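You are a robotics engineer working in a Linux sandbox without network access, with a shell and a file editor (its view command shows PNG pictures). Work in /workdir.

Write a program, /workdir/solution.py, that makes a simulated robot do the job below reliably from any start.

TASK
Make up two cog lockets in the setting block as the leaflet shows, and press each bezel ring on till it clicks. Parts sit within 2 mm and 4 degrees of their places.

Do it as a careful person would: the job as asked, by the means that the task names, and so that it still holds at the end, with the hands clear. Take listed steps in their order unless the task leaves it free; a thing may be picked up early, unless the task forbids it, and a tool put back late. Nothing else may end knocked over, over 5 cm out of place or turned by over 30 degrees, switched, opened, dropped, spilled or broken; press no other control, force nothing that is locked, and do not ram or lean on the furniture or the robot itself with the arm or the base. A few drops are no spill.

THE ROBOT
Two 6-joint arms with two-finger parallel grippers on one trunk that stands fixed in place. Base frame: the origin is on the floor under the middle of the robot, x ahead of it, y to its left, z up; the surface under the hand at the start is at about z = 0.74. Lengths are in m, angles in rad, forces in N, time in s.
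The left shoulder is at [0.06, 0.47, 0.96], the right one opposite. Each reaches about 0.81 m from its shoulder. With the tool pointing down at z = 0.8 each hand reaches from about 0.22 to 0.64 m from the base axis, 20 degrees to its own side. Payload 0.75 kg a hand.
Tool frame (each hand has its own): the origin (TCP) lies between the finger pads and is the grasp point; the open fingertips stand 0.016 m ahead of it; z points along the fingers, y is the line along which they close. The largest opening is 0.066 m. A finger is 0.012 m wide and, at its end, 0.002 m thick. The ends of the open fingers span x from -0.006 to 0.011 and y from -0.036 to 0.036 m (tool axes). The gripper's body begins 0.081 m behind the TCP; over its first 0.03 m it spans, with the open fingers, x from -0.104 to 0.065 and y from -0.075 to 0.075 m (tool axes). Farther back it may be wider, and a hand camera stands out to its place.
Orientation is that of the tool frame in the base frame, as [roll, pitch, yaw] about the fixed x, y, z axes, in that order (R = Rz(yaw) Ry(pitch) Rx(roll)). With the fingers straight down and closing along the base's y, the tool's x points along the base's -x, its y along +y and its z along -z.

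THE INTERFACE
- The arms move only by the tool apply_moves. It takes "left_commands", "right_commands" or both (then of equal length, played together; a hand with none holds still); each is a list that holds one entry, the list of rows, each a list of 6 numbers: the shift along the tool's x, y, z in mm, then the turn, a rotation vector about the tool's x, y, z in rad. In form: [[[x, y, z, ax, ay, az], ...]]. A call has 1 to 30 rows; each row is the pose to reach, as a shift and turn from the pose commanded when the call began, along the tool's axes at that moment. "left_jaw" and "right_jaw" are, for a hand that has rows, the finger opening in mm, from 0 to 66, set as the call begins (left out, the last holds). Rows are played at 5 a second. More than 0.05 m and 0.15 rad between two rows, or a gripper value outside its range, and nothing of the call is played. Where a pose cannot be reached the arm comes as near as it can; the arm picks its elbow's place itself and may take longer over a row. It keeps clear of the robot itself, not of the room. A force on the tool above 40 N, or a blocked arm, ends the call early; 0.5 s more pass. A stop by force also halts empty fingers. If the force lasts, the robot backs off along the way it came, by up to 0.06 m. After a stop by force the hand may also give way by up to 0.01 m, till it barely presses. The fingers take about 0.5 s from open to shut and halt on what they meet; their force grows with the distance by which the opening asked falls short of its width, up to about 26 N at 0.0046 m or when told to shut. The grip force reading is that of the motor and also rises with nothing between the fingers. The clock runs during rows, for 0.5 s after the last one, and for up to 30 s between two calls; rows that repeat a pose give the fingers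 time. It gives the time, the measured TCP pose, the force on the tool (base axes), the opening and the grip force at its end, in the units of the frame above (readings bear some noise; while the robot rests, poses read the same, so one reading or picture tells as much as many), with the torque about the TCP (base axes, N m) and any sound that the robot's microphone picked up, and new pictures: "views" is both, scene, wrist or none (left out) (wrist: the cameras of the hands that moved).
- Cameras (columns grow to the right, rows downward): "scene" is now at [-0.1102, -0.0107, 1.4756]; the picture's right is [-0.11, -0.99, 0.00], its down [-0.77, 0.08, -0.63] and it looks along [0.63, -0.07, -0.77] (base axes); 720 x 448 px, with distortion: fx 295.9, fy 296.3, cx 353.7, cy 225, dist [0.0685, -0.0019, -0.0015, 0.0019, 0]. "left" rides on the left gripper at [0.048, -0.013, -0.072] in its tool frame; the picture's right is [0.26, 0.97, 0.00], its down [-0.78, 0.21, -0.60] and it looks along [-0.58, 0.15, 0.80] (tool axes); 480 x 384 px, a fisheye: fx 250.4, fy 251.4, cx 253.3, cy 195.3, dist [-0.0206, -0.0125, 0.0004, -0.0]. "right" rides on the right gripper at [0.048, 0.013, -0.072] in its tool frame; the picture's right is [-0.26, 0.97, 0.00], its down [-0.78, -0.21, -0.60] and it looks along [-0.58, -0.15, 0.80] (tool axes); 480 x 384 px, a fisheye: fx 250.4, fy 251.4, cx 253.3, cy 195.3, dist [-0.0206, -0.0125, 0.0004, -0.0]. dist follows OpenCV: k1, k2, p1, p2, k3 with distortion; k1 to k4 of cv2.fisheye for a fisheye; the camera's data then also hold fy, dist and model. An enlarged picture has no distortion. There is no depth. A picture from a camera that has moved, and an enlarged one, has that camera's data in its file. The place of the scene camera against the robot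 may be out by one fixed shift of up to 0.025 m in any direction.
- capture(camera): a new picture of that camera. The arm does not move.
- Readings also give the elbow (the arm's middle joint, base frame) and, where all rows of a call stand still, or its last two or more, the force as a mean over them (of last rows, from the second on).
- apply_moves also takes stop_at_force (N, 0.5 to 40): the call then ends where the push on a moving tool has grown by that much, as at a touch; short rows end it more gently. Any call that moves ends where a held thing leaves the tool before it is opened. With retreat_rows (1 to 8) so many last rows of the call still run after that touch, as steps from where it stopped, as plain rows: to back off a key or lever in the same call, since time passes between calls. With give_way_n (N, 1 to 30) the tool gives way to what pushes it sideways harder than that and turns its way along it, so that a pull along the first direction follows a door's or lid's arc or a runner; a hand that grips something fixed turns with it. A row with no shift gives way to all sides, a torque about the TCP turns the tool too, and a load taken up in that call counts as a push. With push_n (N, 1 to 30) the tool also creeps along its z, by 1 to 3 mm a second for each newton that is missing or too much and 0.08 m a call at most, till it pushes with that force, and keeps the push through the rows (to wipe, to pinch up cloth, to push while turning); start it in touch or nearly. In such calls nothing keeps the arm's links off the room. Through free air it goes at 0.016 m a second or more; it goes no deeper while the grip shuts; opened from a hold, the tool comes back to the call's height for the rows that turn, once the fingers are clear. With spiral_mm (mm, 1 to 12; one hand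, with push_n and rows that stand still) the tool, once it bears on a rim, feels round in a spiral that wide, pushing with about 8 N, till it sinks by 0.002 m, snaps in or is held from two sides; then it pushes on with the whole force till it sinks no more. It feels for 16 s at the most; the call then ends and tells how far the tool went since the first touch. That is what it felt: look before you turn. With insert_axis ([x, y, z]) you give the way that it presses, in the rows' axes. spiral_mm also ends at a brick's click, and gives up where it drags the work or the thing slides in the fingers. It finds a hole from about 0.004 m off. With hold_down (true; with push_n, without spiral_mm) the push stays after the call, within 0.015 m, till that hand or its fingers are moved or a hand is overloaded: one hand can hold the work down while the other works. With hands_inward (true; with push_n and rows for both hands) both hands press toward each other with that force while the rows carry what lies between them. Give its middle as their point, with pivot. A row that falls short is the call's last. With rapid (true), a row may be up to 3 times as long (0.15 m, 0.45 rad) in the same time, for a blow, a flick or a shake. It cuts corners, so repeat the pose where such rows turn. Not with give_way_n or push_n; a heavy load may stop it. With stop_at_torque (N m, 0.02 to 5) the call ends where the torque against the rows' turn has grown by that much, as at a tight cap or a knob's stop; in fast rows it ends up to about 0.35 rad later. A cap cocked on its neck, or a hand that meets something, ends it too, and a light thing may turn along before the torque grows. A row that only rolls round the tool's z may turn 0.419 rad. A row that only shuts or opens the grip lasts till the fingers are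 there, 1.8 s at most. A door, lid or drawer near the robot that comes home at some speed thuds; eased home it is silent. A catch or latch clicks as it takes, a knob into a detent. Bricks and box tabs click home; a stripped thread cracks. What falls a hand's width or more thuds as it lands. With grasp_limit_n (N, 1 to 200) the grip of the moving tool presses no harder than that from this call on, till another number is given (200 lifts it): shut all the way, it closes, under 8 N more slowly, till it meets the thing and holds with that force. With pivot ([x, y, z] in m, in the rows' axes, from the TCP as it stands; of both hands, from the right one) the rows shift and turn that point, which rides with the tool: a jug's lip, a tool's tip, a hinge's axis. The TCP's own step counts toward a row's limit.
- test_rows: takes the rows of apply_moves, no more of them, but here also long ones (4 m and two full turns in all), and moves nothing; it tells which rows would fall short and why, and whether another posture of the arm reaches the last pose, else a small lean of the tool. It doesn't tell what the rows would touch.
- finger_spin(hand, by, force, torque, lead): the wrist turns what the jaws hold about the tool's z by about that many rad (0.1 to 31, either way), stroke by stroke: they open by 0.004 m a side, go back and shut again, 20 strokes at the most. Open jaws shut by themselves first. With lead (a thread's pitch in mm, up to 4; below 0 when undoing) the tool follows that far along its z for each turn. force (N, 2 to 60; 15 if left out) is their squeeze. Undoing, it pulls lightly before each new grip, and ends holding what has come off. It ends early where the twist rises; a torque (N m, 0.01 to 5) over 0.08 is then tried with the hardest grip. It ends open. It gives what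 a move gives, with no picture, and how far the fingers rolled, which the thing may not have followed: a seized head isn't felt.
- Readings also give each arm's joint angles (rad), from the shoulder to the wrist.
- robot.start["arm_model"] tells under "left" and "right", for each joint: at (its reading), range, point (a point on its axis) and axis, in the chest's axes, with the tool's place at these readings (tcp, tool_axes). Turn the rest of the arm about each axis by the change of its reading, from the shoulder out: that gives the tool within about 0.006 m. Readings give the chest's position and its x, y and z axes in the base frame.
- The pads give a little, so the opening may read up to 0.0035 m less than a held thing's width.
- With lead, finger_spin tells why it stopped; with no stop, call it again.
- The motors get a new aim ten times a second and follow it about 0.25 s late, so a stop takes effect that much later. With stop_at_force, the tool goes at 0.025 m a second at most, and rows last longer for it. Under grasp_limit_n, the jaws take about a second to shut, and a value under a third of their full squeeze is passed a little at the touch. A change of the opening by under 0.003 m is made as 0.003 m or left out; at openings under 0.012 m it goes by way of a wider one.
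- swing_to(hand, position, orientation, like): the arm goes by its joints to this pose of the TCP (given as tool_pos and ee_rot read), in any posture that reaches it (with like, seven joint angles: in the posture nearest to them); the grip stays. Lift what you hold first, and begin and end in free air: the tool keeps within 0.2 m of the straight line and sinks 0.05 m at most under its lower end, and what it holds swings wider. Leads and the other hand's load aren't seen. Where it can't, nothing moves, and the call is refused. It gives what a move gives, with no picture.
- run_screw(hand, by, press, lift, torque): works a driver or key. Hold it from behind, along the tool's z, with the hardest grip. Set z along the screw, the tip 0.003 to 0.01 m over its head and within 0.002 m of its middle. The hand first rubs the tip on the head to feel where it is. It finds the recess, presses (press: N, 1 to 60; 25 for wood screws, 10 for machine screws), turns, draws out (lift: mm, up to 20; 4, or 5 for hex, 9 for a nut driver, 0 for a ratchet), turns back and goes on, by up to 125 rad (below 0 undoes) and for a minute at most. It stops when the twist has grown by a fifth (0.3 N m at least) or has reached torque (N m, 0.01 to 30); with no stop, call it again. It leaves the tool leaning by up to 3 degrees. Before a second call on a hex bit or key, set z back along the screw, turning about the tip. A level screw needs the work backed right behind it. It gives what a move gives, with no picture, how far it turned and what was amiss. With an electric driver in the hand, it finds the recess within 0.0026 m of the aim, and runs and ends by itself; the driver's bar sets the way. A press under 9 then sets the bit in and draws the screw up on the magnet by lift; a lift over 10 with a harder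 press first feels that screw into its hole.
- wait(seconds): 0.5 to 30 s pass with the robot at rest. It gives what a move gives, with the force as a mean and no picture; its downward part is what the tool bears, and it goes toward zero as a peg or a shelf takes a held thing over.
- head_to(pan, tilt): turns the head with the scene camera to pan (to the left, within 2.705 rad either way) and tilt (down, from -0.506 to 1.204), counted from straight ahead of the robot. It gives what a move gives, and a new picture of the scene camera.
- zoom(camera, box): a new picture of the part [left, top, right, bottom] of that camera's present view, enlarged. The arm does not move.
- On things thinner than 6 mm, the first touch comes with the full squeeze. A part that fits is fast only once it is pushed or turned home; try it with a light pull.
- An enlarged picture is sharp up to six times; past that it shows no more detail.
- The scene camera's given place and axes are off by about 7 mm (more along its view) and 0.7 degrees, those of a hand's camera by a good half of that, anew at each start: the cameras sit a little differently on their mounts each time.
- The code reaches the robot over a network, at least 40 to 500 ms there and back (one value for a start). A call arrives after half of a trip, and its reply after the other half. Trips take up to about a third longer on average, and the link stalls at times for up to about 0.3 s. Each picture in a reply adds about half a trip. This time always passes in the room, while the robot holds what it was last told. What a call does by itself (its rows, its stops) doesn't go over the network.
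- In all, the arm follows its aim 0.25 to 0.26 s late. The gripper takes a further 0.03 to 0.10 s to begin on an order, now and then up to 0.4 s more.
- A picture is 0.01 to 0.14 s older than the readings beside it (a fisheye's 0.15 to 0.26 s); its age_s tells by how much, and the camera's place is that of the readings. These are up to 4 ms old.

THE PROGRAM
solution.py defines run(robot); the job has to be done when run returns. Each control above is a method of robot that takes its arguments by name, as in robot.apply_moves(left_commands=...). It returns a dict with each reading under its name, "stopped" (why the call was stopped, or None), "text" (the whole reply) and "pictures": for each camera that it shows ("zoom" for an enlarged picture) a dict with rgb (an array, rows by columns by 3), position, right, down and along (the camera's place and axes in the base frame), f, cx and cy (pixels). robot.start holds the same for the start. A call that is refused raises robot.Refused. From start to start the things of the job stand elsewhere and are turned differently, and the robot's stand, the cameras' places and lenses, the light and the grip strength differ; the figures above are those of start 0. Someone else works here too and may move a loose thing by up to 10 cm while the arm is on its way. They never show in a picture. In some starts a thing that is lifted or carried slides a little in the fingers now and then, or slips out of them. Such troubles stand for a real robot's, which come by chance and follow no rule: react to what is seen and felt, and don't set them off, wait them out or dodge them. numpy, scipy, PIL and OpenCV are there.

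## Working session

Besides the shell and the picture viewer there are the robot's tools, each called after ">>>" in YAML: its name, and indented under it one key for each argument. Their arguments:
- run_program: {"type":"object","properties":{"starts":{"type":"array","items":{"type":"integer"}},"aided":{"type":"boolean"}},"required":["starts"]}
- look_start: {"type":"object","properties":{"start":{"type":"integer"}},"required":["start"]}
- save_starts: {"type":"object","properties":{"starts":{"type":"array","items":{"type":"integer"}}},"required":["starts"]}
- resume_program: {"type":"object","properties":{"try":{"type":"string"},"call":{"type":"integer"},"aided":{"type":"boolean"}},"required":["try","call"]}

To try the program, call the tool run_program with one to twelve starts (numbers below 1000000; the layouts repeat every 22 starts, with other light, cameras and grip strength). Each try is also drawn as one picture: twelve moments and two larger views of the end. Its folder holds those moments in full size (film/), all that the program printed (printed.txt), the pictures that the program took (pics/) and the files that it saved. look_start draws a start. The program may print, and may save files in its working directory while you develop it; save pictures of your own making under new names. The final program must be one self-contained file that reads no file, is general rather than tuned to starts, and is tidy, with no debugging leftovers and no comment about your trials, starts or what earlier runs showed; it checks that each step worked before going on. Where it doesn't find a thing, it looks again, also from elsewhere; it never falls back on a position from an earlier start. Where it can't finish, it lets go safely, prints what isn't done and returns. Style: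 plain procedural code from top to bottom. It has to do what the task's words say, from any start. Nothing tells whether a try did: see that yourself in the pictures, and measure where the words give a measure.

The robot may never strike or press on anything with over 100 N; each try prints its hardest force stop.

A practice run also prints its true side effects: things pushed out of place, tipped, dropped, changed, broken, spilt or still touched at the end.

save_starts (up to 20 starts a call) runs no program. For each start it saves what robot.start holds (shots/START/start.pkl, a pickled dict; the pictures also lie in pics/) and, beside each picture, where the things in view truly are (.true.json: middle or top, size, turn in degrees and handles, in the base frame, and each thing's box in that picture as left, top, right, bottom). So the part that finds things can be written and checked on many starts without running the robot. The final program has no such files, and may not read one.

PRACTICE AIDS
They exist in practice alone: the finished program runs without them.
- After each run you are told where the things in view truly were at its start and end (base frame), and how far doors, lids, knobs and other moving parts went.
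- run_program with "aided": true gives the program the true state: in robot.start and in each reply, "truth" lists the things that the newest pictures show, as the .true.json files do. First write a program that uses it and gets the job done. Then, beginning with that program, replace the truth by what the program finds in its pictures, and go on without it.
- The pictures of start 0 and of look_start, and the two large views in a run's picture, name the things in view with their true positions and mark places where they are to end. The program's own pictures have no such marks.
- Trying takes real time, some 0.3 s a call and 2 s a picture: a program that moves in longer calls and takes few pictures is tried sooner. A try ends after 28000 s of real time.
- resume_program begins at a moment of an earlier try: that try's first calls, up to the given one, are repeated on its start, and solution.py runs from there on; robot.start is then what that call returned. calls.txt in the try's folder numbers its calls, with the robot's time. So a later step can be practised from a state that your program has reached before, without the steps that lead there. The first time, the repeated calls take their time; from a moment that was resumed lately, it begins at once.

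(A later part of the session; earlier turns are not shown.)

```bash
cd /workdir; grep -hE "inch|noise" runs/010_*/notes.txt; cut -c1-150 runs/010_start1/notes.txt | head -90
```

```text
30 inch r 11 36.5 [ 0.47  0.27 -0.05]
39 inch r 3 10.0 [ 0.18 -0.1   0.43]
52 inch r 5 22.6 [ 0.23 -0.22 -0.05]
65 inch r 5 13.2 [-0.39  0.11 -0.27]
91 inch r 11 31.4 [1.7  1.22 1.62]
112 inch r 9 24.7 [ 0.33  0.39 -0.36]
133 inch r 9 23.4 [0.   0.05 0.07]
143 noise r 0.2 [0.1  0.14 0.08]
152 noise r 0.6 [0.07 0.07 0.05]
161 noise r 1.2 [0.11 0.12 0.05]
170 noise r 2.5 [0.69 0.66 0.48]
186 inch l 4 16.5 [-0.13 -0.04  0.37]
214 inch l 11 48.2 [-1.    0.56 -0.89]
241 inch l 11 49.4 [ 0.09 -0.66 -0.07]
254 inch l 5 21.4 [-0.05 -0.12 -0.6 ]
281 inch l 11 46.1 [-1.13 -0.49  0.1 ]
300 inch l 8 27.5 [ 0.19  0.1  -0.06]
327 inch l 11 42.5 [ 0.34  0.51 -0.28]
30 inch r 11 30.9 [-0.13 -0.58 -0.05]
56 inch r 11 29.8 [0.39 1.57 0.57]
82 inch r 11 37.0 [0.04 0.01 0.25]
107 inch r 11 27.9 [0.29 0.16 0.53]
114 inch r 2 5.1 [-0.11  0.17 -0.03]
140 inch r 11 40.1 [ 0.12 -0.64 -0.55]
155 inch r 6 13.3 [-0.01  0.35  0.43]
165 noise r 0.2 [0.07 0.05 0.15]
174 noise r 0.6 [0.1  0.09 0.05]
183 noise r 1.2 [0.16 0.26 0.07]
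192 noise r 2.5 [0.42 0.45 0.32]
224 inch l 11 42.4 [ 0.02 -1.42  4.78]
246 inch l 9 35.8 [-0.01  0.13  0.25]
276 inch l 11 52.4 [ 0.46 -0.84  3.91]
301 inch l 11 42.3 [ 0.   -0.18 -0.23]
316 inch l 6 18.9 [-0.09  0.05 -1.13]
343 inch l 11 39.4 [-1.14  1.89 -2.99]
370 inch l 11 47.2 [-0.38  0.88 -1.98]
5    it r [-0.58 -2.32  1.32] [ 2.99  7.31 -6.97  0.    0.    0.  ] [  0.18   0.     0.    -8.44 -12.12   7.98]
7    it r [ 0.66 -0.8  -1.66] [ 2.06 -4.38  1.63  0.    0.    0.  ] [ 1.78 -2.56 -3.9  -2.49 -5.26  5.13]
9    it r [ 0.08  2.21 -0.08] [-3.38 -3.17  4.49  0.    0.    0.  ] [  1.69  -6.86   5.37 -21.55  -9.3   17.43]
11    it r [1.83 0.59 0.87] [ 1.25 -2.12  5.71  0.    0.    0.  ] [-2.07 -9.12  9.31  2.81 -9.3  -4.09]
13    it r [-0.47 -0.16 -0.17] [-0.3   0.68 -1.51  0.    0.    0.  ] [ 0.34 -7.76  6.99 -7.67 -8.3   4.4 ]
15    it r [-0.32 -0.56 -0.45] [ 0.49  0.21 -1.63  0.    0.    0.  ] [ 0.42 -6.51  2.11 -4.3  -3.18  4.85]
17    it r [-1.08 -0.91 -0.98] [ 0.15  0.78 -4.06  0.    0.    0.  ] [-0.08 -6.51  1.61 -4.3  -7.44 -0.67]
19    it r [-0.55  0.28 -0.45] [-1.1  -0.43 -0.7   0.    0.    0.  ] [ 0.29 -5.72 -1.97 -7.74 -3.75  2.21]
21    it r [0.8  1.06 1.27] [-0.72  0.23  3.38  0.    0.    0.  ] [-1.68 -6.42  3.62 -5.88 -6.12  3.31]
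23    it r [ 0.83 -0.34  0.78] [1.53 0.76 1.16 0.   0.   0.  ] [-0.5  -4.59  1.46 -0.65 -2.86 -2.62]
25    it r [-0.65 -1.19 -1.07] [ 1.11  0.11 -3.31  0.    0.    0.  ] [ 0.9  -5.08  0.06 -2.09 -3.83 -0.51]
27    it r [ 0.04 -0.59 -0.27] [ 0.98  0.   -0.79  0.    0.    0.  ] [ 2.06 -5.08  1.42 -5.2  -7.26  5.51]
30 inch r 11 36.5 [ 0.47  0.27 -0.05]
31    it r [-0.2  -0.04  0.95] [-0.18  2.79 -1.35  0.    0.    0.  ] [ 3.16 -5.08  1.03 -7.65 -4.95  7.76]
33    it r [0.27 1.02 1.5 ] [-1.29  1.87  1.61  0.    0.    0.  ] [ 3.16 -1.9  -1.28 -4.99  1.44  4.49]
35    it r [-0.53 -0.08 -0.87] [-0.52 -1.04 -1.01  0.    0.    0.  ] [ 2.16 -4.35  1.67 -4.99 -3.36  2.29]
37    it r [-0.04 -0.24  0.12] [ 0.33  0.68 -0.66  0.    0.    0.  ] [  1.27  -5.42   5.62  -4.99 -11.62   6.61]
39 inch r 3 10.0 [ 0.18 -0.1   0.43]
40    it r [ 1.71 -0.44  1.43] [2.72 0.84 2.98 0.   0.   0.  ] [  1.27  -5.42   4.65  -5.35 -10.55   8.96]
42    it r [-0.81 -0.9  -1.87] [ 0.45 -2.   -2.55  0.    0.    0.  ] [ 2.42 -4.55 -6.09 -2.26  3.35  3.95]
44    it r [-1.02  1.53  0.33] [-3.64  0.81 -0.22  0.    0.    0.  ] [-1.09 -5.31 -1.61 -5.85 -2.34  4.62]
46    it r [1.13 0.33 2.15] [0.83 2.75 2.24 0.   0.   0.  ] [-0.42 -3.   -1.61 -6.32 -4.53  6.95]
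48    it r [1.43 1.07 1.36] [ 0.03 -0.73  5.09  0.    0.    0.  ] [ 0.4  -2.93  1.45 -8.13 -2.73  6.95]
50    it r [-0.14  0.01 -0.18] [-0.18 -0.19 -0.25  0.    0.    0.  ] [ 0.4  -3.65  2.68 -9.11 -3.21 10.93]
52 inch r 5 22.6 [ 0.23 -0.22 -0.05]
53    it r [-2.16 -0.98  0.95] [-1.04  7.71 -8.72  0.    0.    0.  ] [ 0.4  -3.65  2.68  0.77 -2.31  1.24]
55    it r [-1.93 -0.8   0.31] [-1.05  5.46 -7.24  0.    0.    0.  ] [ 0.31  0.75 -0.94 -5.82 -5.71  7.07]
57    it r [-0.96 -0.72 -0.9 ] [-0.01  0.48 -3.39  0.    0.    0.  ] [ 0.39  0.95 -3.45 -7.15 -7.1   7.07]
59    it r [ 0.68  0.01 -0.68] [ 0.79 -2.99  2.49  0.    0.    0.  ] [ 0.39 -1.72 -1.82 -7.56 -7.1   7.21]
61    it r [ 1.09 -0.12 -0.18] [ 1.48 -2.37  3.03  0.    0.    0.  ] [ 1.   -4.76  2.81 -6.93 -8.65  7.21]
63    it r [ 0.02 -0.01 -0.27] [ 0.03 -0.68  0.24  0.    0.    0.  ] [ 0.59 -4.59  0.31 -1.9  -6.39  6.65]
65 inch r 5 13.2 [-0.39  0.11 -0.27]
66    it r [2.22 2.99 0.73] [-2.04 -6.18 11.44  0.    0.    0.  ] [ 0.59 -4.59  0.31 -1.9  -5.36  5.7 ]
68    it r [-1.66 -0.12 -1.36] [ -1.46  -5.3   11.71 -18.3  -25.56  18.66] [ -0.39  -6.18   1.09  -9.9  -10.51  10.61]
70    it r [2.25 2.15 1.22] [-0.72 -3.99  9.53  0.    0.    0.  ] [  0.74  -9.3    8.87 -17.52  -6.51  13.62]
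72    it r [-0.15 -0.65  1.02] [ 0.86  3.65 -2.43  0.    0.    0.  ] [  1.99  -4.26   2.27 -16.73  -1.28  13.62]
74    it r [-0.01 -0.67  0.93] [ 1.05  3.2  -2.01  0.    0.    0.  ] [ 1.83 -0.82 -1.02 -8.88  0.13  2.23]
76    it r [-0.34 -0.4   0.62] [ 0.23  2.68 -2.17  0.    0.    0.  ] [ 1.6   1.29 -1.64 -8.35 -0.72  2.23]
78    it r [-1.15 -0.87 -2.15] [ 0.01 -2.13 -3.2   0.    0.    0.  ] [  1.6   -1.83  -1.67 -10.91  -5.96   4.  ]
80    it r [0.96 1.29 0.81] [-0.89 -1.43  4.52  0.    0.    0.  ] [  1.6   -3.48   3.24 -10.27  -6.92   5.89]
82    it r [-0.66  1.12 -1.09] [-2.56 -2.89  1.09  0.    0.    0.  ] [-0.32 -4.72 -0.5  -7.82 -0.49  1.87]
84    it r [-0.17 -0.07 -0.9 ] [ 1.9   0.63 -6.55 -2.74 12.23 19.1 ] [  0.82  -6.46  -0.11 -12.64  -0.28  11.04]
86    it r [ 0.33 -2.81 -0.33] [ 4.87  2.04 -4.02  0.    0.    0.  ] [ 2.4  -5.18 -3.36  2.87 -3.56 -2.92]
88    it r [-0.43  0.39  0.96] [-1.13  2.72 -1.22  0.    0.    0.  ] [  3.68  -3.4   -0.66 -13.59  -6.56   7.59]
91 inch r 11 31.4 [1.7  1.22 1.62]
92    it r [ 1.59 -0.48  2.62] [ 1.15  3.82  1.77  7.33 -1.13 17.23] [ 2.53 -2.77 -0.66 -3.96 -1.5   5.28]
94    it r [-0.48 -1.29 -1.18] [ 1.46 -0.42 -2.88  0.    0.    0.  ] [  2.66  -5.16   1.82  -3.45 -11.15   2.79]
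96    it r [-0.36  2.16  0.55] [-2.86 -1.88  6.77 -9.73 -6.23 24.54] [  1.13  -5.07   3.23 -11.69  -9.73  10.58]
98    it r [0.61 2.33 0.45] [-3.29 -0.8  -1.14  9.94 11.36  9.84] [-2.15 -5.87  2.09 -1.76  1.62 -2.11]
100    it r [ 0.74  0.18 -0.2 ] [ 0.6  -2.12  2.59  0.    0.    0.  ] [-1.15 -6.72  0.98  0.41  8.04 -2.09]
102    it r [-0.58 -1.53 -0.47] [ 1.73  1.84 -4.15  0.    0.    0.  ] [ 0.22 -7.32  4.14 -4.14 -2.31  3.06]
104    it r [-1.08 -1.41 -0.67] [ 0.94  2.15 -5.21  0.    0.    0.  ] [ 1.5  -4.83 -1.94 -4.91 -2.31  3.06]
106    it r [-0.39 -0.7   0.13] [ 0.64  1.95 -2.52  0.    0.    0.  ] [ 2.55 -3.51 -2.39 -9.25 -3.83  7.69]
108    it r [ 0.13 -0.09  0.84] [ 0.3   1.98 -0.47  0.    0.    0.  ] [ 2.64 -1.93 -1.77 -9.33 -5.75  7.69]
110    it r [ 0.13  0.09 -0.46] [ 0.02 -1.51  0.9   0.    0.    0.  ] [ 2.06 -2.98 -2.51 -6.52 -5.4   5.89]
112 inch r 9 24.7 [ 0.33  0.39 -0.36]
113    it r [2.55 0.73 0.64] [ 1.9  -4.13  8.11  0.    0.    0.  ] [ 2.06 -2.98 -2.51 -6.52 -5.4   5.89]
115    it r [1.77 1.94 0.46] [ -1.26  -6.81  14.74  -5.84 -10.79  22.95] [ 0.36 -7.18  4.06 -0.97 -3.83  1.81]
117    it r [-0.22  1.21  0.37] [-1.09 -0.46  2.75 -7.33 -1.58 25.33] [-0.73 -7.64  6.81 -8.3  -5.42  2.18]
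119    it r [ 0.12 -0.29  0.47] [-0.86  0.39  1.6   4.66 -4.46 25.3 ] [-1.59 -7.26  8.41 -3.65 -9.88  2.18]
121    it r [-1.87 -1.28 -2.65] [  2.73   0.33 -10.02 -10.17   9.23  31.27] [  1.14  -6.93  -1.62 -13.82  -0.64   8.13]
123    it r [-0.   -1.92 -0.64] [ 1.92  0.27 -2.03  4.12 -2.43 25.94] [ 3.06 -6.66 -3.64 -9.7  -3.07  4.8 ]
125    it r [0.33 0.35 0.58] [-1.03  0.03  1.84  3.49 -1.65 26.14] [ 2.03 -6.62 -1.8  -6.21 -4.72  4.8 ]
127    it r [-0.28  1.28  0.48] [-2.69 -0.04  1.61  1.08 -0.73 21.54] [-0.66 -6.62 -0.19 -5.13 -5.45  0.39]
129    it r [0.25 1.86 0.81] [-1.56  0.33  0.64 -2.17  5.65 28.81] [-2.22 -6.33  0.45 -6.39  0.2   5.67]
131    it r [0.09 0.28 0.17] [ 0.54 -0.22  1.45 -5.69 -0.72 33.92] [ -1.68  -6.56   1.9  -12.08  -0.53  10.77]
133 inch r 9 23.4 [0.   0.05 0.07]
143 noise r 0.2 [0.1  0.14 0.08]
152 noise r 0.6 [0.07 0.07 0.05]
161 noise r 1.2 [0.11 0.12 0.05]
170 noise r 2.5 [0.69 0.66 0.48]
176    it l [1.53 5.01 0.67] [  6.36  10.91 -16.86   0.     0.     0.  ] [  2.46   0.    -0.5  -10.5  -13.77  12.75]
178    it l [ 1.88 -2.14 -2.89] [  0.36 -15.63  19.37   0.     0.     0.  ] [  1.63 -21.23  31.13  -9.23 -26.13   7.78]
180    it l [-1.16  0.13 -6.03] [-1.28 -9.74  1.24  0.    0.    0.  ] [ -0.08 -24.53  17.65  -5.7  -13.56   3.71]
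182    it l [-1.19 -0.2  -0.07] [-1.61  1.82 -3.27  0.    0.    0.  ] [ -1.21 -20.14   8.64  -5.7   -7.57   6.57]
184    it l [-0.23 -0.14  0.37] [-0.41  0.87 -0.54  0.    0.    0.  ] [ -1.81 -16.19   0.99  -5.15  -0.43   6.38]
186 inch l 4 16.5 [-0.13 -0.04  0.37]
187    it l [-1.05 -0.58  1.37] [-1.78  3.45 -2.39  0.    0.    0.  ] [ -1.81 -16.07   0.77  -5.15  -0.28   6.38]
189    it l [-0.11 -0.73  4.67] [-0.78  7.77 -1.35  0.    0.    0.  ] [ -3.91 -14.62  13.41  -1.94 -12.65   4.41]
191    it l [ 0.85 -0.64  2.55] [0.45 1.74 3.53 0.   0.   0.  ] [ -2.42 -12.86  17.2   -4.02 -12.67   4.41]
193    it l [ 0.08  1.76 -2.33] [ 1.66 -0.44 -5.2   0.    0.    0.  ] [ -1.99 -16.1   17.95  -1.99 -18.8    2.63]
196    it l [ 0.85 -0.27 -0.27] [ 0.77 -3.04  4.5   0.    0.    0.  ] [ -0.77 -16.48  16.54  -1.99 -14.82   1.54]
198    it l [-0.16  0.11 -2.77] [-0.09 -5.06  1.57  0.    0.    0.  ] [ -0.67 -16.56   6.86  -1.99  -3.53   0.71]
200    it l [-1.06  1.41 -3.23] [-0.02 -0.86 -6.79  0.    0.    0.  ] [ -0.08 -21.92  10.53  -3.64 -11.96   1.55]
202    it l [ 1.37 -2.36  6.07] [-0.44  3.08 10.12  0.    0.    0.  ] [ -0.08 -25.11  34.86  -4.38 -26.23   5.34]
205    it l [-1.45  0.85 -2.41] [-0.98  0.21 -6.52  0.    0.    0.  ] [ -0.42 -16.57   9.55  -4.44  -9.29   1.57]
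207    it l [-0.73 -0.62 -0.38] [-1.42 -0.87  0.51  0.    0.    0.  ] [ -1.25 -18.61  12.9   -7.14  -9.99   4.13]
209    it l [1.26 0.07 1.25] [1.56 0.09 3.04 0.   0.   0.  ] [ -0.55 -17.67  13.72  -5.48  -9.92   4.13]
211    it l [1.37 0.49 1.25] [2.08 0.93 1.6  0.   0.   0.  ] [  1.01 -17.67  14.97  -3.43  -9.66   2.99]
214 inch l 11 48.2 [-1.    0.56 -0.89]
```

```bash
cd /workdir && ls -la . src dev runs 2>/dev/null | head -100 && cat src/a_base.py src/b_vision.py
```

```text
.:
total 60
drwxr-xr-x  8 agent agent  4096 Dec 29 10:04 .
drwxr-xr-x 22 root  root   4096 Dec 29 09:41 ..
drwxr-xr-x  2 agent agent  4096 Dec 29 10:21 dev
drwxr-xr-x  2 agent agent  4096 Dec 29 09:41 pics
drwxr-xr-x 17 agent agent  4096 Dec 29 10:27 runs
drwxr-xr-x 14 agent agent  4096 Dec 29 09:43 shots
-rw-r--r--  1 agent agent 26887 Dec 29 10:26 solution.py
drwxr-xr-x  2 agent agent  4096 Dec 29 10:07 src
drwxr-xr-x  3 agent agent  4096 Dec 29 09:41 start0

dev:
total 112
drwxr-xr-x 2 agent agent 4096 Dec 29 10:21 .
drwxr-xr-x 8 agent agent 4096 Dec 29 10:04 ..
-rw-r--r-- 1 agent agent 1813 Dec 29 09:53 ba.py
-rw-r--r-- 1 agent agent 4094 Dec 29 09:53 ba2.py
-rw-r--r-- 1 agent agent 3880 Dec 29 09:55 ba3.py
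-rwxr-xr-x 1 agent agent  162 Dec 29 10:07 build.sh
-rw-r--r-- 1 agent agent 1278 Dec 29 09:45 e1.py
-rw-r--r-- 1 agent agent 1648 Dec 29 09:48 e2.py
-rw-r--r-- 1 agent agent 1397 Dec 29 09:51 e3.py
-rw-r--r-- 1 agent agent  555 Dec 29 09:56 e4.py
-rw-r--r-- 1 agent agent 3682 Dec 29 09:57 fing.py
-rw-r--r-- 1 agent agent 2237 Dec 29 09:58 fing2.py
-rw-r--r-- 1 agent agent 2880 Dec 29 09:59 fing3.py
-rw-r--r-- 1 agent agent 1817 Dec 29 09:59 fing4.py
-rw-r--r-- 1 agent agent  822 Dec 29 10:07 harness.py
-rw-r--r-- 1 agent agent 4421 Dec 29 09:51 lib0.py
-rw-r--r-- 1 agent agent  713 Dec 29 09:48 mont.py
-rw-r--r-- 1 agent agent 3032 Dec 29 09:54 prof.py
-rw-r--r-- 1 agent agent  975 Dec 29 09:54 prof2.py
-rw-r--r-- 1 agent agent 1860 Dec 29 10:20 t.py
-rw-r--r-- 1 agent agent 1776 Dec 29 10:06 t1.py
-rw-r--r-- 1 agent agent  783 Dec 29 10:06 t2.py
-rw-r--r-- 1 agent agent 1201 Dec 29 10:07 t3.py
-rw-r--r-- 1 agent agent  886 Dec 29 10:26 t4.py
-rw-r--r-- 1 agent agent 4891 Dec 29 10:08 x1.py
-rw-r--r-- 1 agent agent 2509 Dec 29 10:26 x2.py

runs:
total 68
drwxr-xr-x 17 agent agent 4096 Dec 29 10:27 .
drwxr-xr-x  8 agent agent 4096 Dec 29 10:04 ..
drwxr-xr-x  4 agent agent 4096 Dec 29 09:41 001_start0
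drwxr-xr-x  4 agent agent 4096 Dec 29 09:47 003_start0
drwxr-xr-x  4 agent agent 4096 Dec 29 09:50 004_start0
drwxr-xr-x  4 agent agent 4096 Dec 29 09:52 005_start3
drwxr-xr-x  4 agent agent 4096 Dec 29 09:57 006_start0
drwxr-xr-x  4 agent agent 4096 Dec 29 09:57 006_start1
drwxr-xr-x  4 agent agent 4096 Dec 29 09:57 006_start2
drwxr-xr-x  4 agent agent 4096 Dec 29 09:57 006_start4
drwxr-xr-x  4 agent agent 4096 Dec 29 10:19 007_start0
drwxr-xr-x  4 agent agent 4096 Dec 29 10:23 008_start0
drwxr-xr-x  4 agent agent 4096 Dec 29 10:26 009_start1
drwxr-xr-x  4 agent agent 4096 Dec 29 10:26 009_start2
drwxr-xr-x  4 agent agent 4096 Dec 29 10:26 009_start4
drwxr-xr-x  4 agent agent 4096 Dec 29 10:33 010_start1
drwxr-xr-x  4 agent agent 4096 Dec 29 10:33 010_start2

src:
total 36
drwxr-xr-x 2 agent agent  4096 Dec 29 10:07 .
drwxr-xr-x 8 agent agent  4096 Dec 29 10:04 ..
-rw-r--r-- 1 agent agent  2641 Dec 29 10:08 a_base.py
-rw-r--r-- 1 agent agent 11008 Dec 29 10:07 b_vision.py
-rw-r--r-- 1 agent agent  6528 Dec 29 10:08 c_arm.py
-rw-r--r-- 1 agent agent  3379 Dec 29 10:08 d_look.py
"""Makes up two cog lockets in the setting block with two arms and their hand cameras.

The board frame has its origin on the table under the middle of the setting block, x away from
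the robot, y to the left and z up. Lengths are in m and angles in rad.
"""
import cv2
import numpy as np
from scipy.ndimage import gaussian_filter1d
from scipy.spatial.transform import Rotation

MM = 0.001
UP = np.array([0.0, 0.0, 1.0])
TABLE_HEIGHT = 0.74

# The job board and the setting block.
BOARD = (-74.3 * MM, 144.4 * MM, 279.3 * MM)    # near edge, far edge, half length
BOARD_TOP = 9 * MM
BLOCK = (-42 * MM, 42 * MM, 90 * MM)
BLOCK_TOP = 30.7 * MM
POCKET_Y = 45 * MM
POCKET_INNER, POCKET_OUTER, POCKET_TOP = 26.15 * MM, 30.6 * MM, 34.3 * MM

# The parts: where the left one's underside lies on its stand, the radius and height of its edge,
# and the radius of the stand.
PARTS = {
    'case': dict(stand=(-15 * MM, 145 * MM, 19 * MM), radius=25.6 * MM, edge=7.4 * MM, post=15 * MM),
    'disc': dict(stand=(-15 * MM, 225 * MM, 21 * MM), radius=20 * MM, edge=1 * MM, post=11.8 * MM),
    'cog': dict(stand=(97 * MM, 65 * MM, 21 * MM), radius=19.5 * MM, edge=2 * MM, post=11.8 * MM),
    'lens': dict(stand=(80 * MM, 145 * MM, 21 * MM), radius=19.9 * MM, edge=3 * MM, post=11.8 * MM),
    'bezel': dict(stand=(80 * MM, 228 * MM, 21 * MM), radius=25.5 * MM, edge=4.4 * MM, post=23 * MM),
}
NECK_TOP = 11.5 * MM

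# The lowest corner of a leaning finger, and the other end of its tip (tool frame, y left out).
CORNER = np.array([-0.8 * MM, 0.0, 16 * MM])
TIP_END = np.array([8.7 * MM, 0.0, 16 * MM])

# What rises outward across an edge, as weights of the logarithms of red, green and blue.
TO_BLUE = np.array([-0.5, 0.0, 0.5])
TO_LIGHT = np.array([0.17, 0.17, 0.17])
TO_RED = np.array([1.0, -1.0, 0.0])

JOINTS = [0, 1, 3, 4, 5, 6]
ZOOM_BOX = [135, 70, 375, 262]


class Trouble(Exception):
    """A step that could not be done."""


# ---------------------------------------------------------------- poses

def turn(vector):
    return cv2.Rodrigues(np.asarray(vector, float))[0]


def turn_vector(rotation):
    return Rotation.from_matrix(rotation).as_rotvec()


def pose(rotation, position):
    result = np.eye(4)
    result[:3, :3], result[:3, 3] = rotation, position
    return result


def shift(vector):
    return pose(np.eye(3), vector)


def inverse(frame):
    return pose(frame[:3, :3].T, -frame[:3, :3].T @ frame[:3, 3])


def apply(frame, points):
    return np.asarray(points) @ frame[:3, :3].T + frame[:3, 3]


def motion(twist, pivot):
    rotation = turn(twist[3:])
    return pose(rotation, pivot - rotation @ pivot + twist[:3])


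# ---------------------------------------------------------------- pictures

def camera_pose(picture):
    axes = np.column_stack([picture['right'], picture['down'], picture['along']])
    left, _, right = np.linalg.svd(axes)
    return pose(left @ right, picture['position'])


def project(picture, points):
    """Pixels of points given in the camera's frame."""
    x, y, z = np.atleast_2d(points).T
    if picture.get('model') == 'fisheye':
        radius = np.hypot(x, y) + 1e-12
        angle = np.arctan2(radius, z)
        scale = angle * np.polyval([*picture['dist'][::-1], 1], angle ** 2) / radius
        x, y = x * scale, y * scale
    else:
        x, y = x / np.maximum(z, 1e-3), y / np.maximum(z, 1e-3)
        if 'dist' in picture:
            k1, k2, p1, p2, k3 = picture['dist']
            r2 = x * x + y * y
            scale = np.polyval([k3, k2, k1, 1], r2)
            x, y = (x * scale + 2 * p1 * x * y + p2 * (r2 + 2 * x * x),
                    y * scale + 2 * p2 * x * y + p1 * (r2 + 2 * y * y))
    return np.column_stack([picture['f'] * x + picture['cx'],
                            picture.get('fy', picture['f']) * y + picture['cy']])


def sample(image, pixels):
    pixels = pixels.astype(np.float32)
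    return cv2.remap(image.astype(np.float32), pixels[..., 0], pixels[..., 1], cv2.INTER_LINEAR)


def tone(rgb, weights):
    return (np.log(rgb + 15.0) * weights).sum(-1)


def top_view(picture, camera, centre, half, step):
    """The picture as seen from above on the level of centre; rows run along x, columns along y."""
    x, y = (np.arange(-round(h / step), round(h / step) + 1) * step for h in half)
    grid = np.stack(np.meshgrid(x, y, [0.0], indexing='ij'), -1)[:, :, 0] + centre
    pixels = project(picture, apply(inverse(camera), grid.reshape(-1, 3)))
    return sample(picture['rgb'], pixels.reshape(len(x), len(y), 2)), grid


# An outline is an array with a row for each edge point: its place, its direction (anticlockwise
# from above) and what rises outward across it.

def line(start, end, rise, count=40):
    start, end = np.array(start, float), np.array(end, float)
    along = (end - start) / np.linalg.norm(end - start)
    return np.column_stack([np.linspace(start, end, count + 2)[1:-1], np.tile([*along, *rise], (count, 1))])


def circle(centre, radius, rise, count=90):
    angle = np.arange(count) * 2 * np.pi / count
    out = np.column_stack([np.cos(angle), np.sin(angle), 0 * angle])
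    return np.column_stack([centre + radius * out, np.cross(UP, out), np.tile(rise, (count, 1))])


def rectangle(size, height, rise):
    near, far, half = size
    corners = np.array([(near, -half, height), (far, -half, height), (far, half, height), (near, half, height)])
    return np.vstack([line(a, b, rise, int(np.linalg.norm(b - a) / (2.5 * MM)))
                      for a, b in zip(corners, np.roll(corners, -1, 0))])


def facing(outline, eye):
    return ((eye - outline[:, :3]) * np.cross(outline[:, 3:6], UP)).sum(1) > 0


def silhouette(outline, depth, eye):
    """The outline of a top face, moved down to the foot of its wall where that wall is in sight."""
    outline = outline.copy()
    outline[facing(outline, eye), 2] -= depth
    return outline


def moved(frame, outline):
    return np.column_stack([apply(frame, outline[:, :3]), outline[:, 3:6] @ frame[:3, :3].T, outline[:, 6:]])


def find_edges(picture, pixels, normals, rises, reach):
    """How far along its normal each edge lies in the picture, and whether it is there at all."""
    steps = np.arange(-reach - 3, reach + 3.1, 0.5)
    rgb = sample(picture['rgb'], pixels[:, None] + steps[:, None] * normals[:, None])
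    blur = 2 * np.clip(reach / 7, 0.9, 3)
    profile = tone(rgb, rises[:, None])
    slope = gaussian_filter1d(profile, blur, axis=1, order=1) * blur
    score = slope
    if reach <= 4:
        score = np.linalg.norm(gaussian_filter1d(rgb, blur, axis=1, order=1), axis=2) * (slope > 0)
    best = (score * (1 - 0.4 * (steps / reach) ** 2))[:, 6:-6].argmax(1) + 6
    rows = np.arange(len(best))
    before, peak, after = (score[rows, best + k] for k in (-1, 0, 1))
    fine = np.clip(0.5 * (before - after) / np.minimum(before - 2 * peak + after, -1e-9), -1, 1)
    return steps[best] + 0.5 * fine, (slope[rows, best] > 0.015) & (np.abs(steps[best]) < reach)


def fit_outline(picture, camera, outline, pivot, slack, reaches, hidden=None):
    """The motion that lays an outline on the picture's edges, and the share of it that then fits.

    slack tells how far it is likely to shift and to turn about the pivot, on each axis.
    """
    height, width = picture['rgb'].shape[:2]
    slack, twist, view = np.array(slack, float), np.zeros(6), inverse(camera)
    share = 0.0
    for reach in reaches:
        now = moved(view @ motion(twist * slack, pivot), outline)
        pixels = project(picture, now[:, :3])
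        along = project(picture, now[:, :3] + 1e-4 * now[:, 3:6]) - pixels
        normals = np.column_stack([-along[:, 1], along[:, 0]]) / (np.linalg.norm(along, axis=1)[:, None] + 1e-12)
        seen = (now[:, 2] > 0.02) & (pixels > 6).all(1) & (pixels < [width - 7, height - 7]).all(1)
        if hidden is not None:
            seen[seen] = ~hidden[pixels[seen, 1].astype(int), pixels[seen, 0].astype(int)]
        if seen.sum() < 20:
            return np.eye(4), 0.0
        points, pixels, normals = outline[seen, :3], pixels[seen], normals[seen]
        offsets, found = find_edges(picture, pixels, normals, outline[seen, 6:], reach)
        goals = (pixels * normals).sum(1) + offsets
        scale = max(0.4, reach / 5)

        def misses(trial):
            return (project(picture, apply(view @ motion(trial * slack, pivot), points)) * normals).sum(1) - goals

        slopes = np.column_stack([(misses(twist + 1e-3 * e) - misses(twist)) / 1e-3 for e in np.eye(6)])
        for _ in range(6):
            miss = misses(twist)
            weights = found / (1 + (miss / scale) ** 2) / (4 * scale) ** 2
            twist -= np.linalg.solve(slopes.T @ (slopes * weights[:, None]) + np.eye(6),
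                                     slopes.T @ (weights * miss) + twist)
        share = np.mean(found & (np.abs(misses(twist)) < 1.2))
    return motion(twist * slack, pivot), share


def finger_outline(opening):
    """The edges by which the fingertips stand out in the hand camera's picture (tool frame)."""
    edges = []
    for side in (1, -1):
        across = np.array([0, side * opening / 2, 0])
        corner, end = CORNER + across, TIP_END + across
        back = end + [0, side * 3.2 * MM, 0]
        for a, b in ((corner + 18 * MM * np.array([-0.36, side * 0.10, -1]), corner), (corner, end),
                     (back, back + 12 * MM * np.array([0.215, side * 0.40, -1]))):
            edges.append(line(*(a, b)[::-side], TO_LIGHT, 20))
    return np.vstack(edges)


def finger_mask(picture, mount, opening):
    """The pixels of a hand camera's picture that the fingers or the lens's rim may cover."""
    mask = np.zeros(picture['rgb'].shape[:2], np.uint8)
    hull = MM * np.array([(11, -1, 17), (-2, -1, 17), (11, 5, 17), (-2, 5, 17),
                          (-30, 3, -55), (22, 0, -55), (28, 36, -55), (-30, 45, -55)])
    for side in (1, -1):
        points = (hull + [0, opening / 2, 0]) * [1, side, 1]
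        pixels = np.clip(project(picture, apply(inverse(mount), points)), -5000, 5000)
        cv2.fillConvexPoly(mask, cv2.convexHull(pixels.astype(np.int32)), 1)
    if picture.get('model') == 'fisheye':
        rows, columns = np.indices(mask.shape)
        mask[np.hypot(columns - picture['cx'], rows - picture['cy']) > 0.98 * picture['f']] = 1
    return cv2.dilate(mask, np.ones((7, 7), np.uint8)) > 0


def stand_place(kind, side):
    return np.array(PARTS[kind]['stand']) * [1, side, 1]


def pocket_place(side):
    return np.array([0, side * POCKET_Y, BLOCK_TOP])


def pocket_outline(side, eye):
    ring = circle(np.array([0, side * POCKET_Y, POCKET_TOP]), POCKET_OUTER, -TO_LIGHT, 120)
    return silhouette(ring, POCKET_TOP - BLOCK_TOP, eye)


def hole(centre, radius, rise, count=30):
    return circle(centre, radius, rise, count) * [1, 1, 1, -1, -1, -1, 1, 1, 1]


def part_outline(kind):
    """A part's outline from above, about the middle of its underside."""
    top = PARTS[kind]['edge'] * UP
    rim = circle(top, PARTS[kind]['radius'], TO_BLUE, 120)
    if kind == 'case':
        bail = top + [29.3 * MM, 0, 0]
        loop = circle(bail, 5.3 * MM, TO_BLUE, 40)
        return np.vstack([rim[6:-5], loop[loop[:, 0] > 27 * MM], hole(bail, 2.7 * MM, TO_BLUE)])
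    if kind == 'cog':
        tooth = MM * np.array([(16.7, -2.1, 2), (19.45, -1.25, 2), (19.45, 1.25, 2), (16.7, 2.1, 2)])
        tooth = np.vstack([line(a, b, -TO_RED, 3) for a, b in zip(tooth, tooth[1:])])
        window = hole(top + [0, 10.15 * MM, 0], 3.95 * MM, -TO_RED)
        return np.vstack([moved(pose(turn(np.radians(20 * k - 2) * UP), 0), tooth) for k in range(18)]
                         + [moved(pose(turn(np.radians(60 * k) * UP), 0), window) for k in range(6)])
    return rim


def board_outline(taken, eye):
    """All that stands out on the board, where taken names the parts that have left their stands."""
    edges = [rectangle(BOARD, BOARD_TOP, -TO_BLUE),
             silhouette(rectangle(BLOCK, BLOCK_TOP, TO_BLUE), BLOCK_TOP - BOARD_TOP, eye)]
    for side in (1, -1):
        edges.append(pocket_outline(side, eye))
        for kind, part in PARTS.items():
            place = stand_place(kind, side)
            if (kind, side) in taken or kind == 'lens':
                top = circle(place, part['post'], TO_BLUE, 40)
                edges.append(top[~facing(top, eye)])
            elif kind != 'cog':
                top = circle(place + part['edge'] * UP, part['radius'], TO_BLUE, 60)
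                edges.append(top[~facing(top, eye)])
    return np.vstack(edges)


def find_board(picture, camera):
    """The board frame in the frame in which the camera's pose is given, or None."""
    step = 4 * MM
    rgb, grid = top_view(picture, camera, np.array([0.5, 0, TABLE_HEIGHT + BOARD_TOP]), (0.5, 0.9), step)
    navy = (tone(rgb, TO_BLUE) > 0.1) & (rgb[..., 2] > 1.15 * rgb[..., 1])
    wood = tone(rgb, TO_BLUE) < -0.15
    x, y = np.meshgrid(*[np.arange(-85, 86) * step] * 2, indexing='ij')
    best, frame = 0.5, None
    for yaw in np.radians(np.arange(-40, 41, 2)):
        ahead, aside = x * np.cos(yaw) + y * np.sin(yaw), y * np.cos(yaw) - x * np.sin(yaw)
        beyond = np.maximum(np.maximum(BOARD[0] - ahead, ahead - BOARD[1]), np.abs(aside) - BOARD[2])
        inside, around = beyond < 0, (beyond > 0) & (beyond < 25 * MM)
        score = np.minimum(cv2.filter2D(navy * 1.0, -1, inside / inside.sum()) + 0.2,
                           cv2.filter2D(wood * 1.0, -1, around / around.sum()))
        if score.max() > best:
            best = score.max()
            frame = pose(turn(yaw * UP), grid.reshape(-1, 3)[score.argmax()] - BOARD_TOP * UP)
    return frame
```

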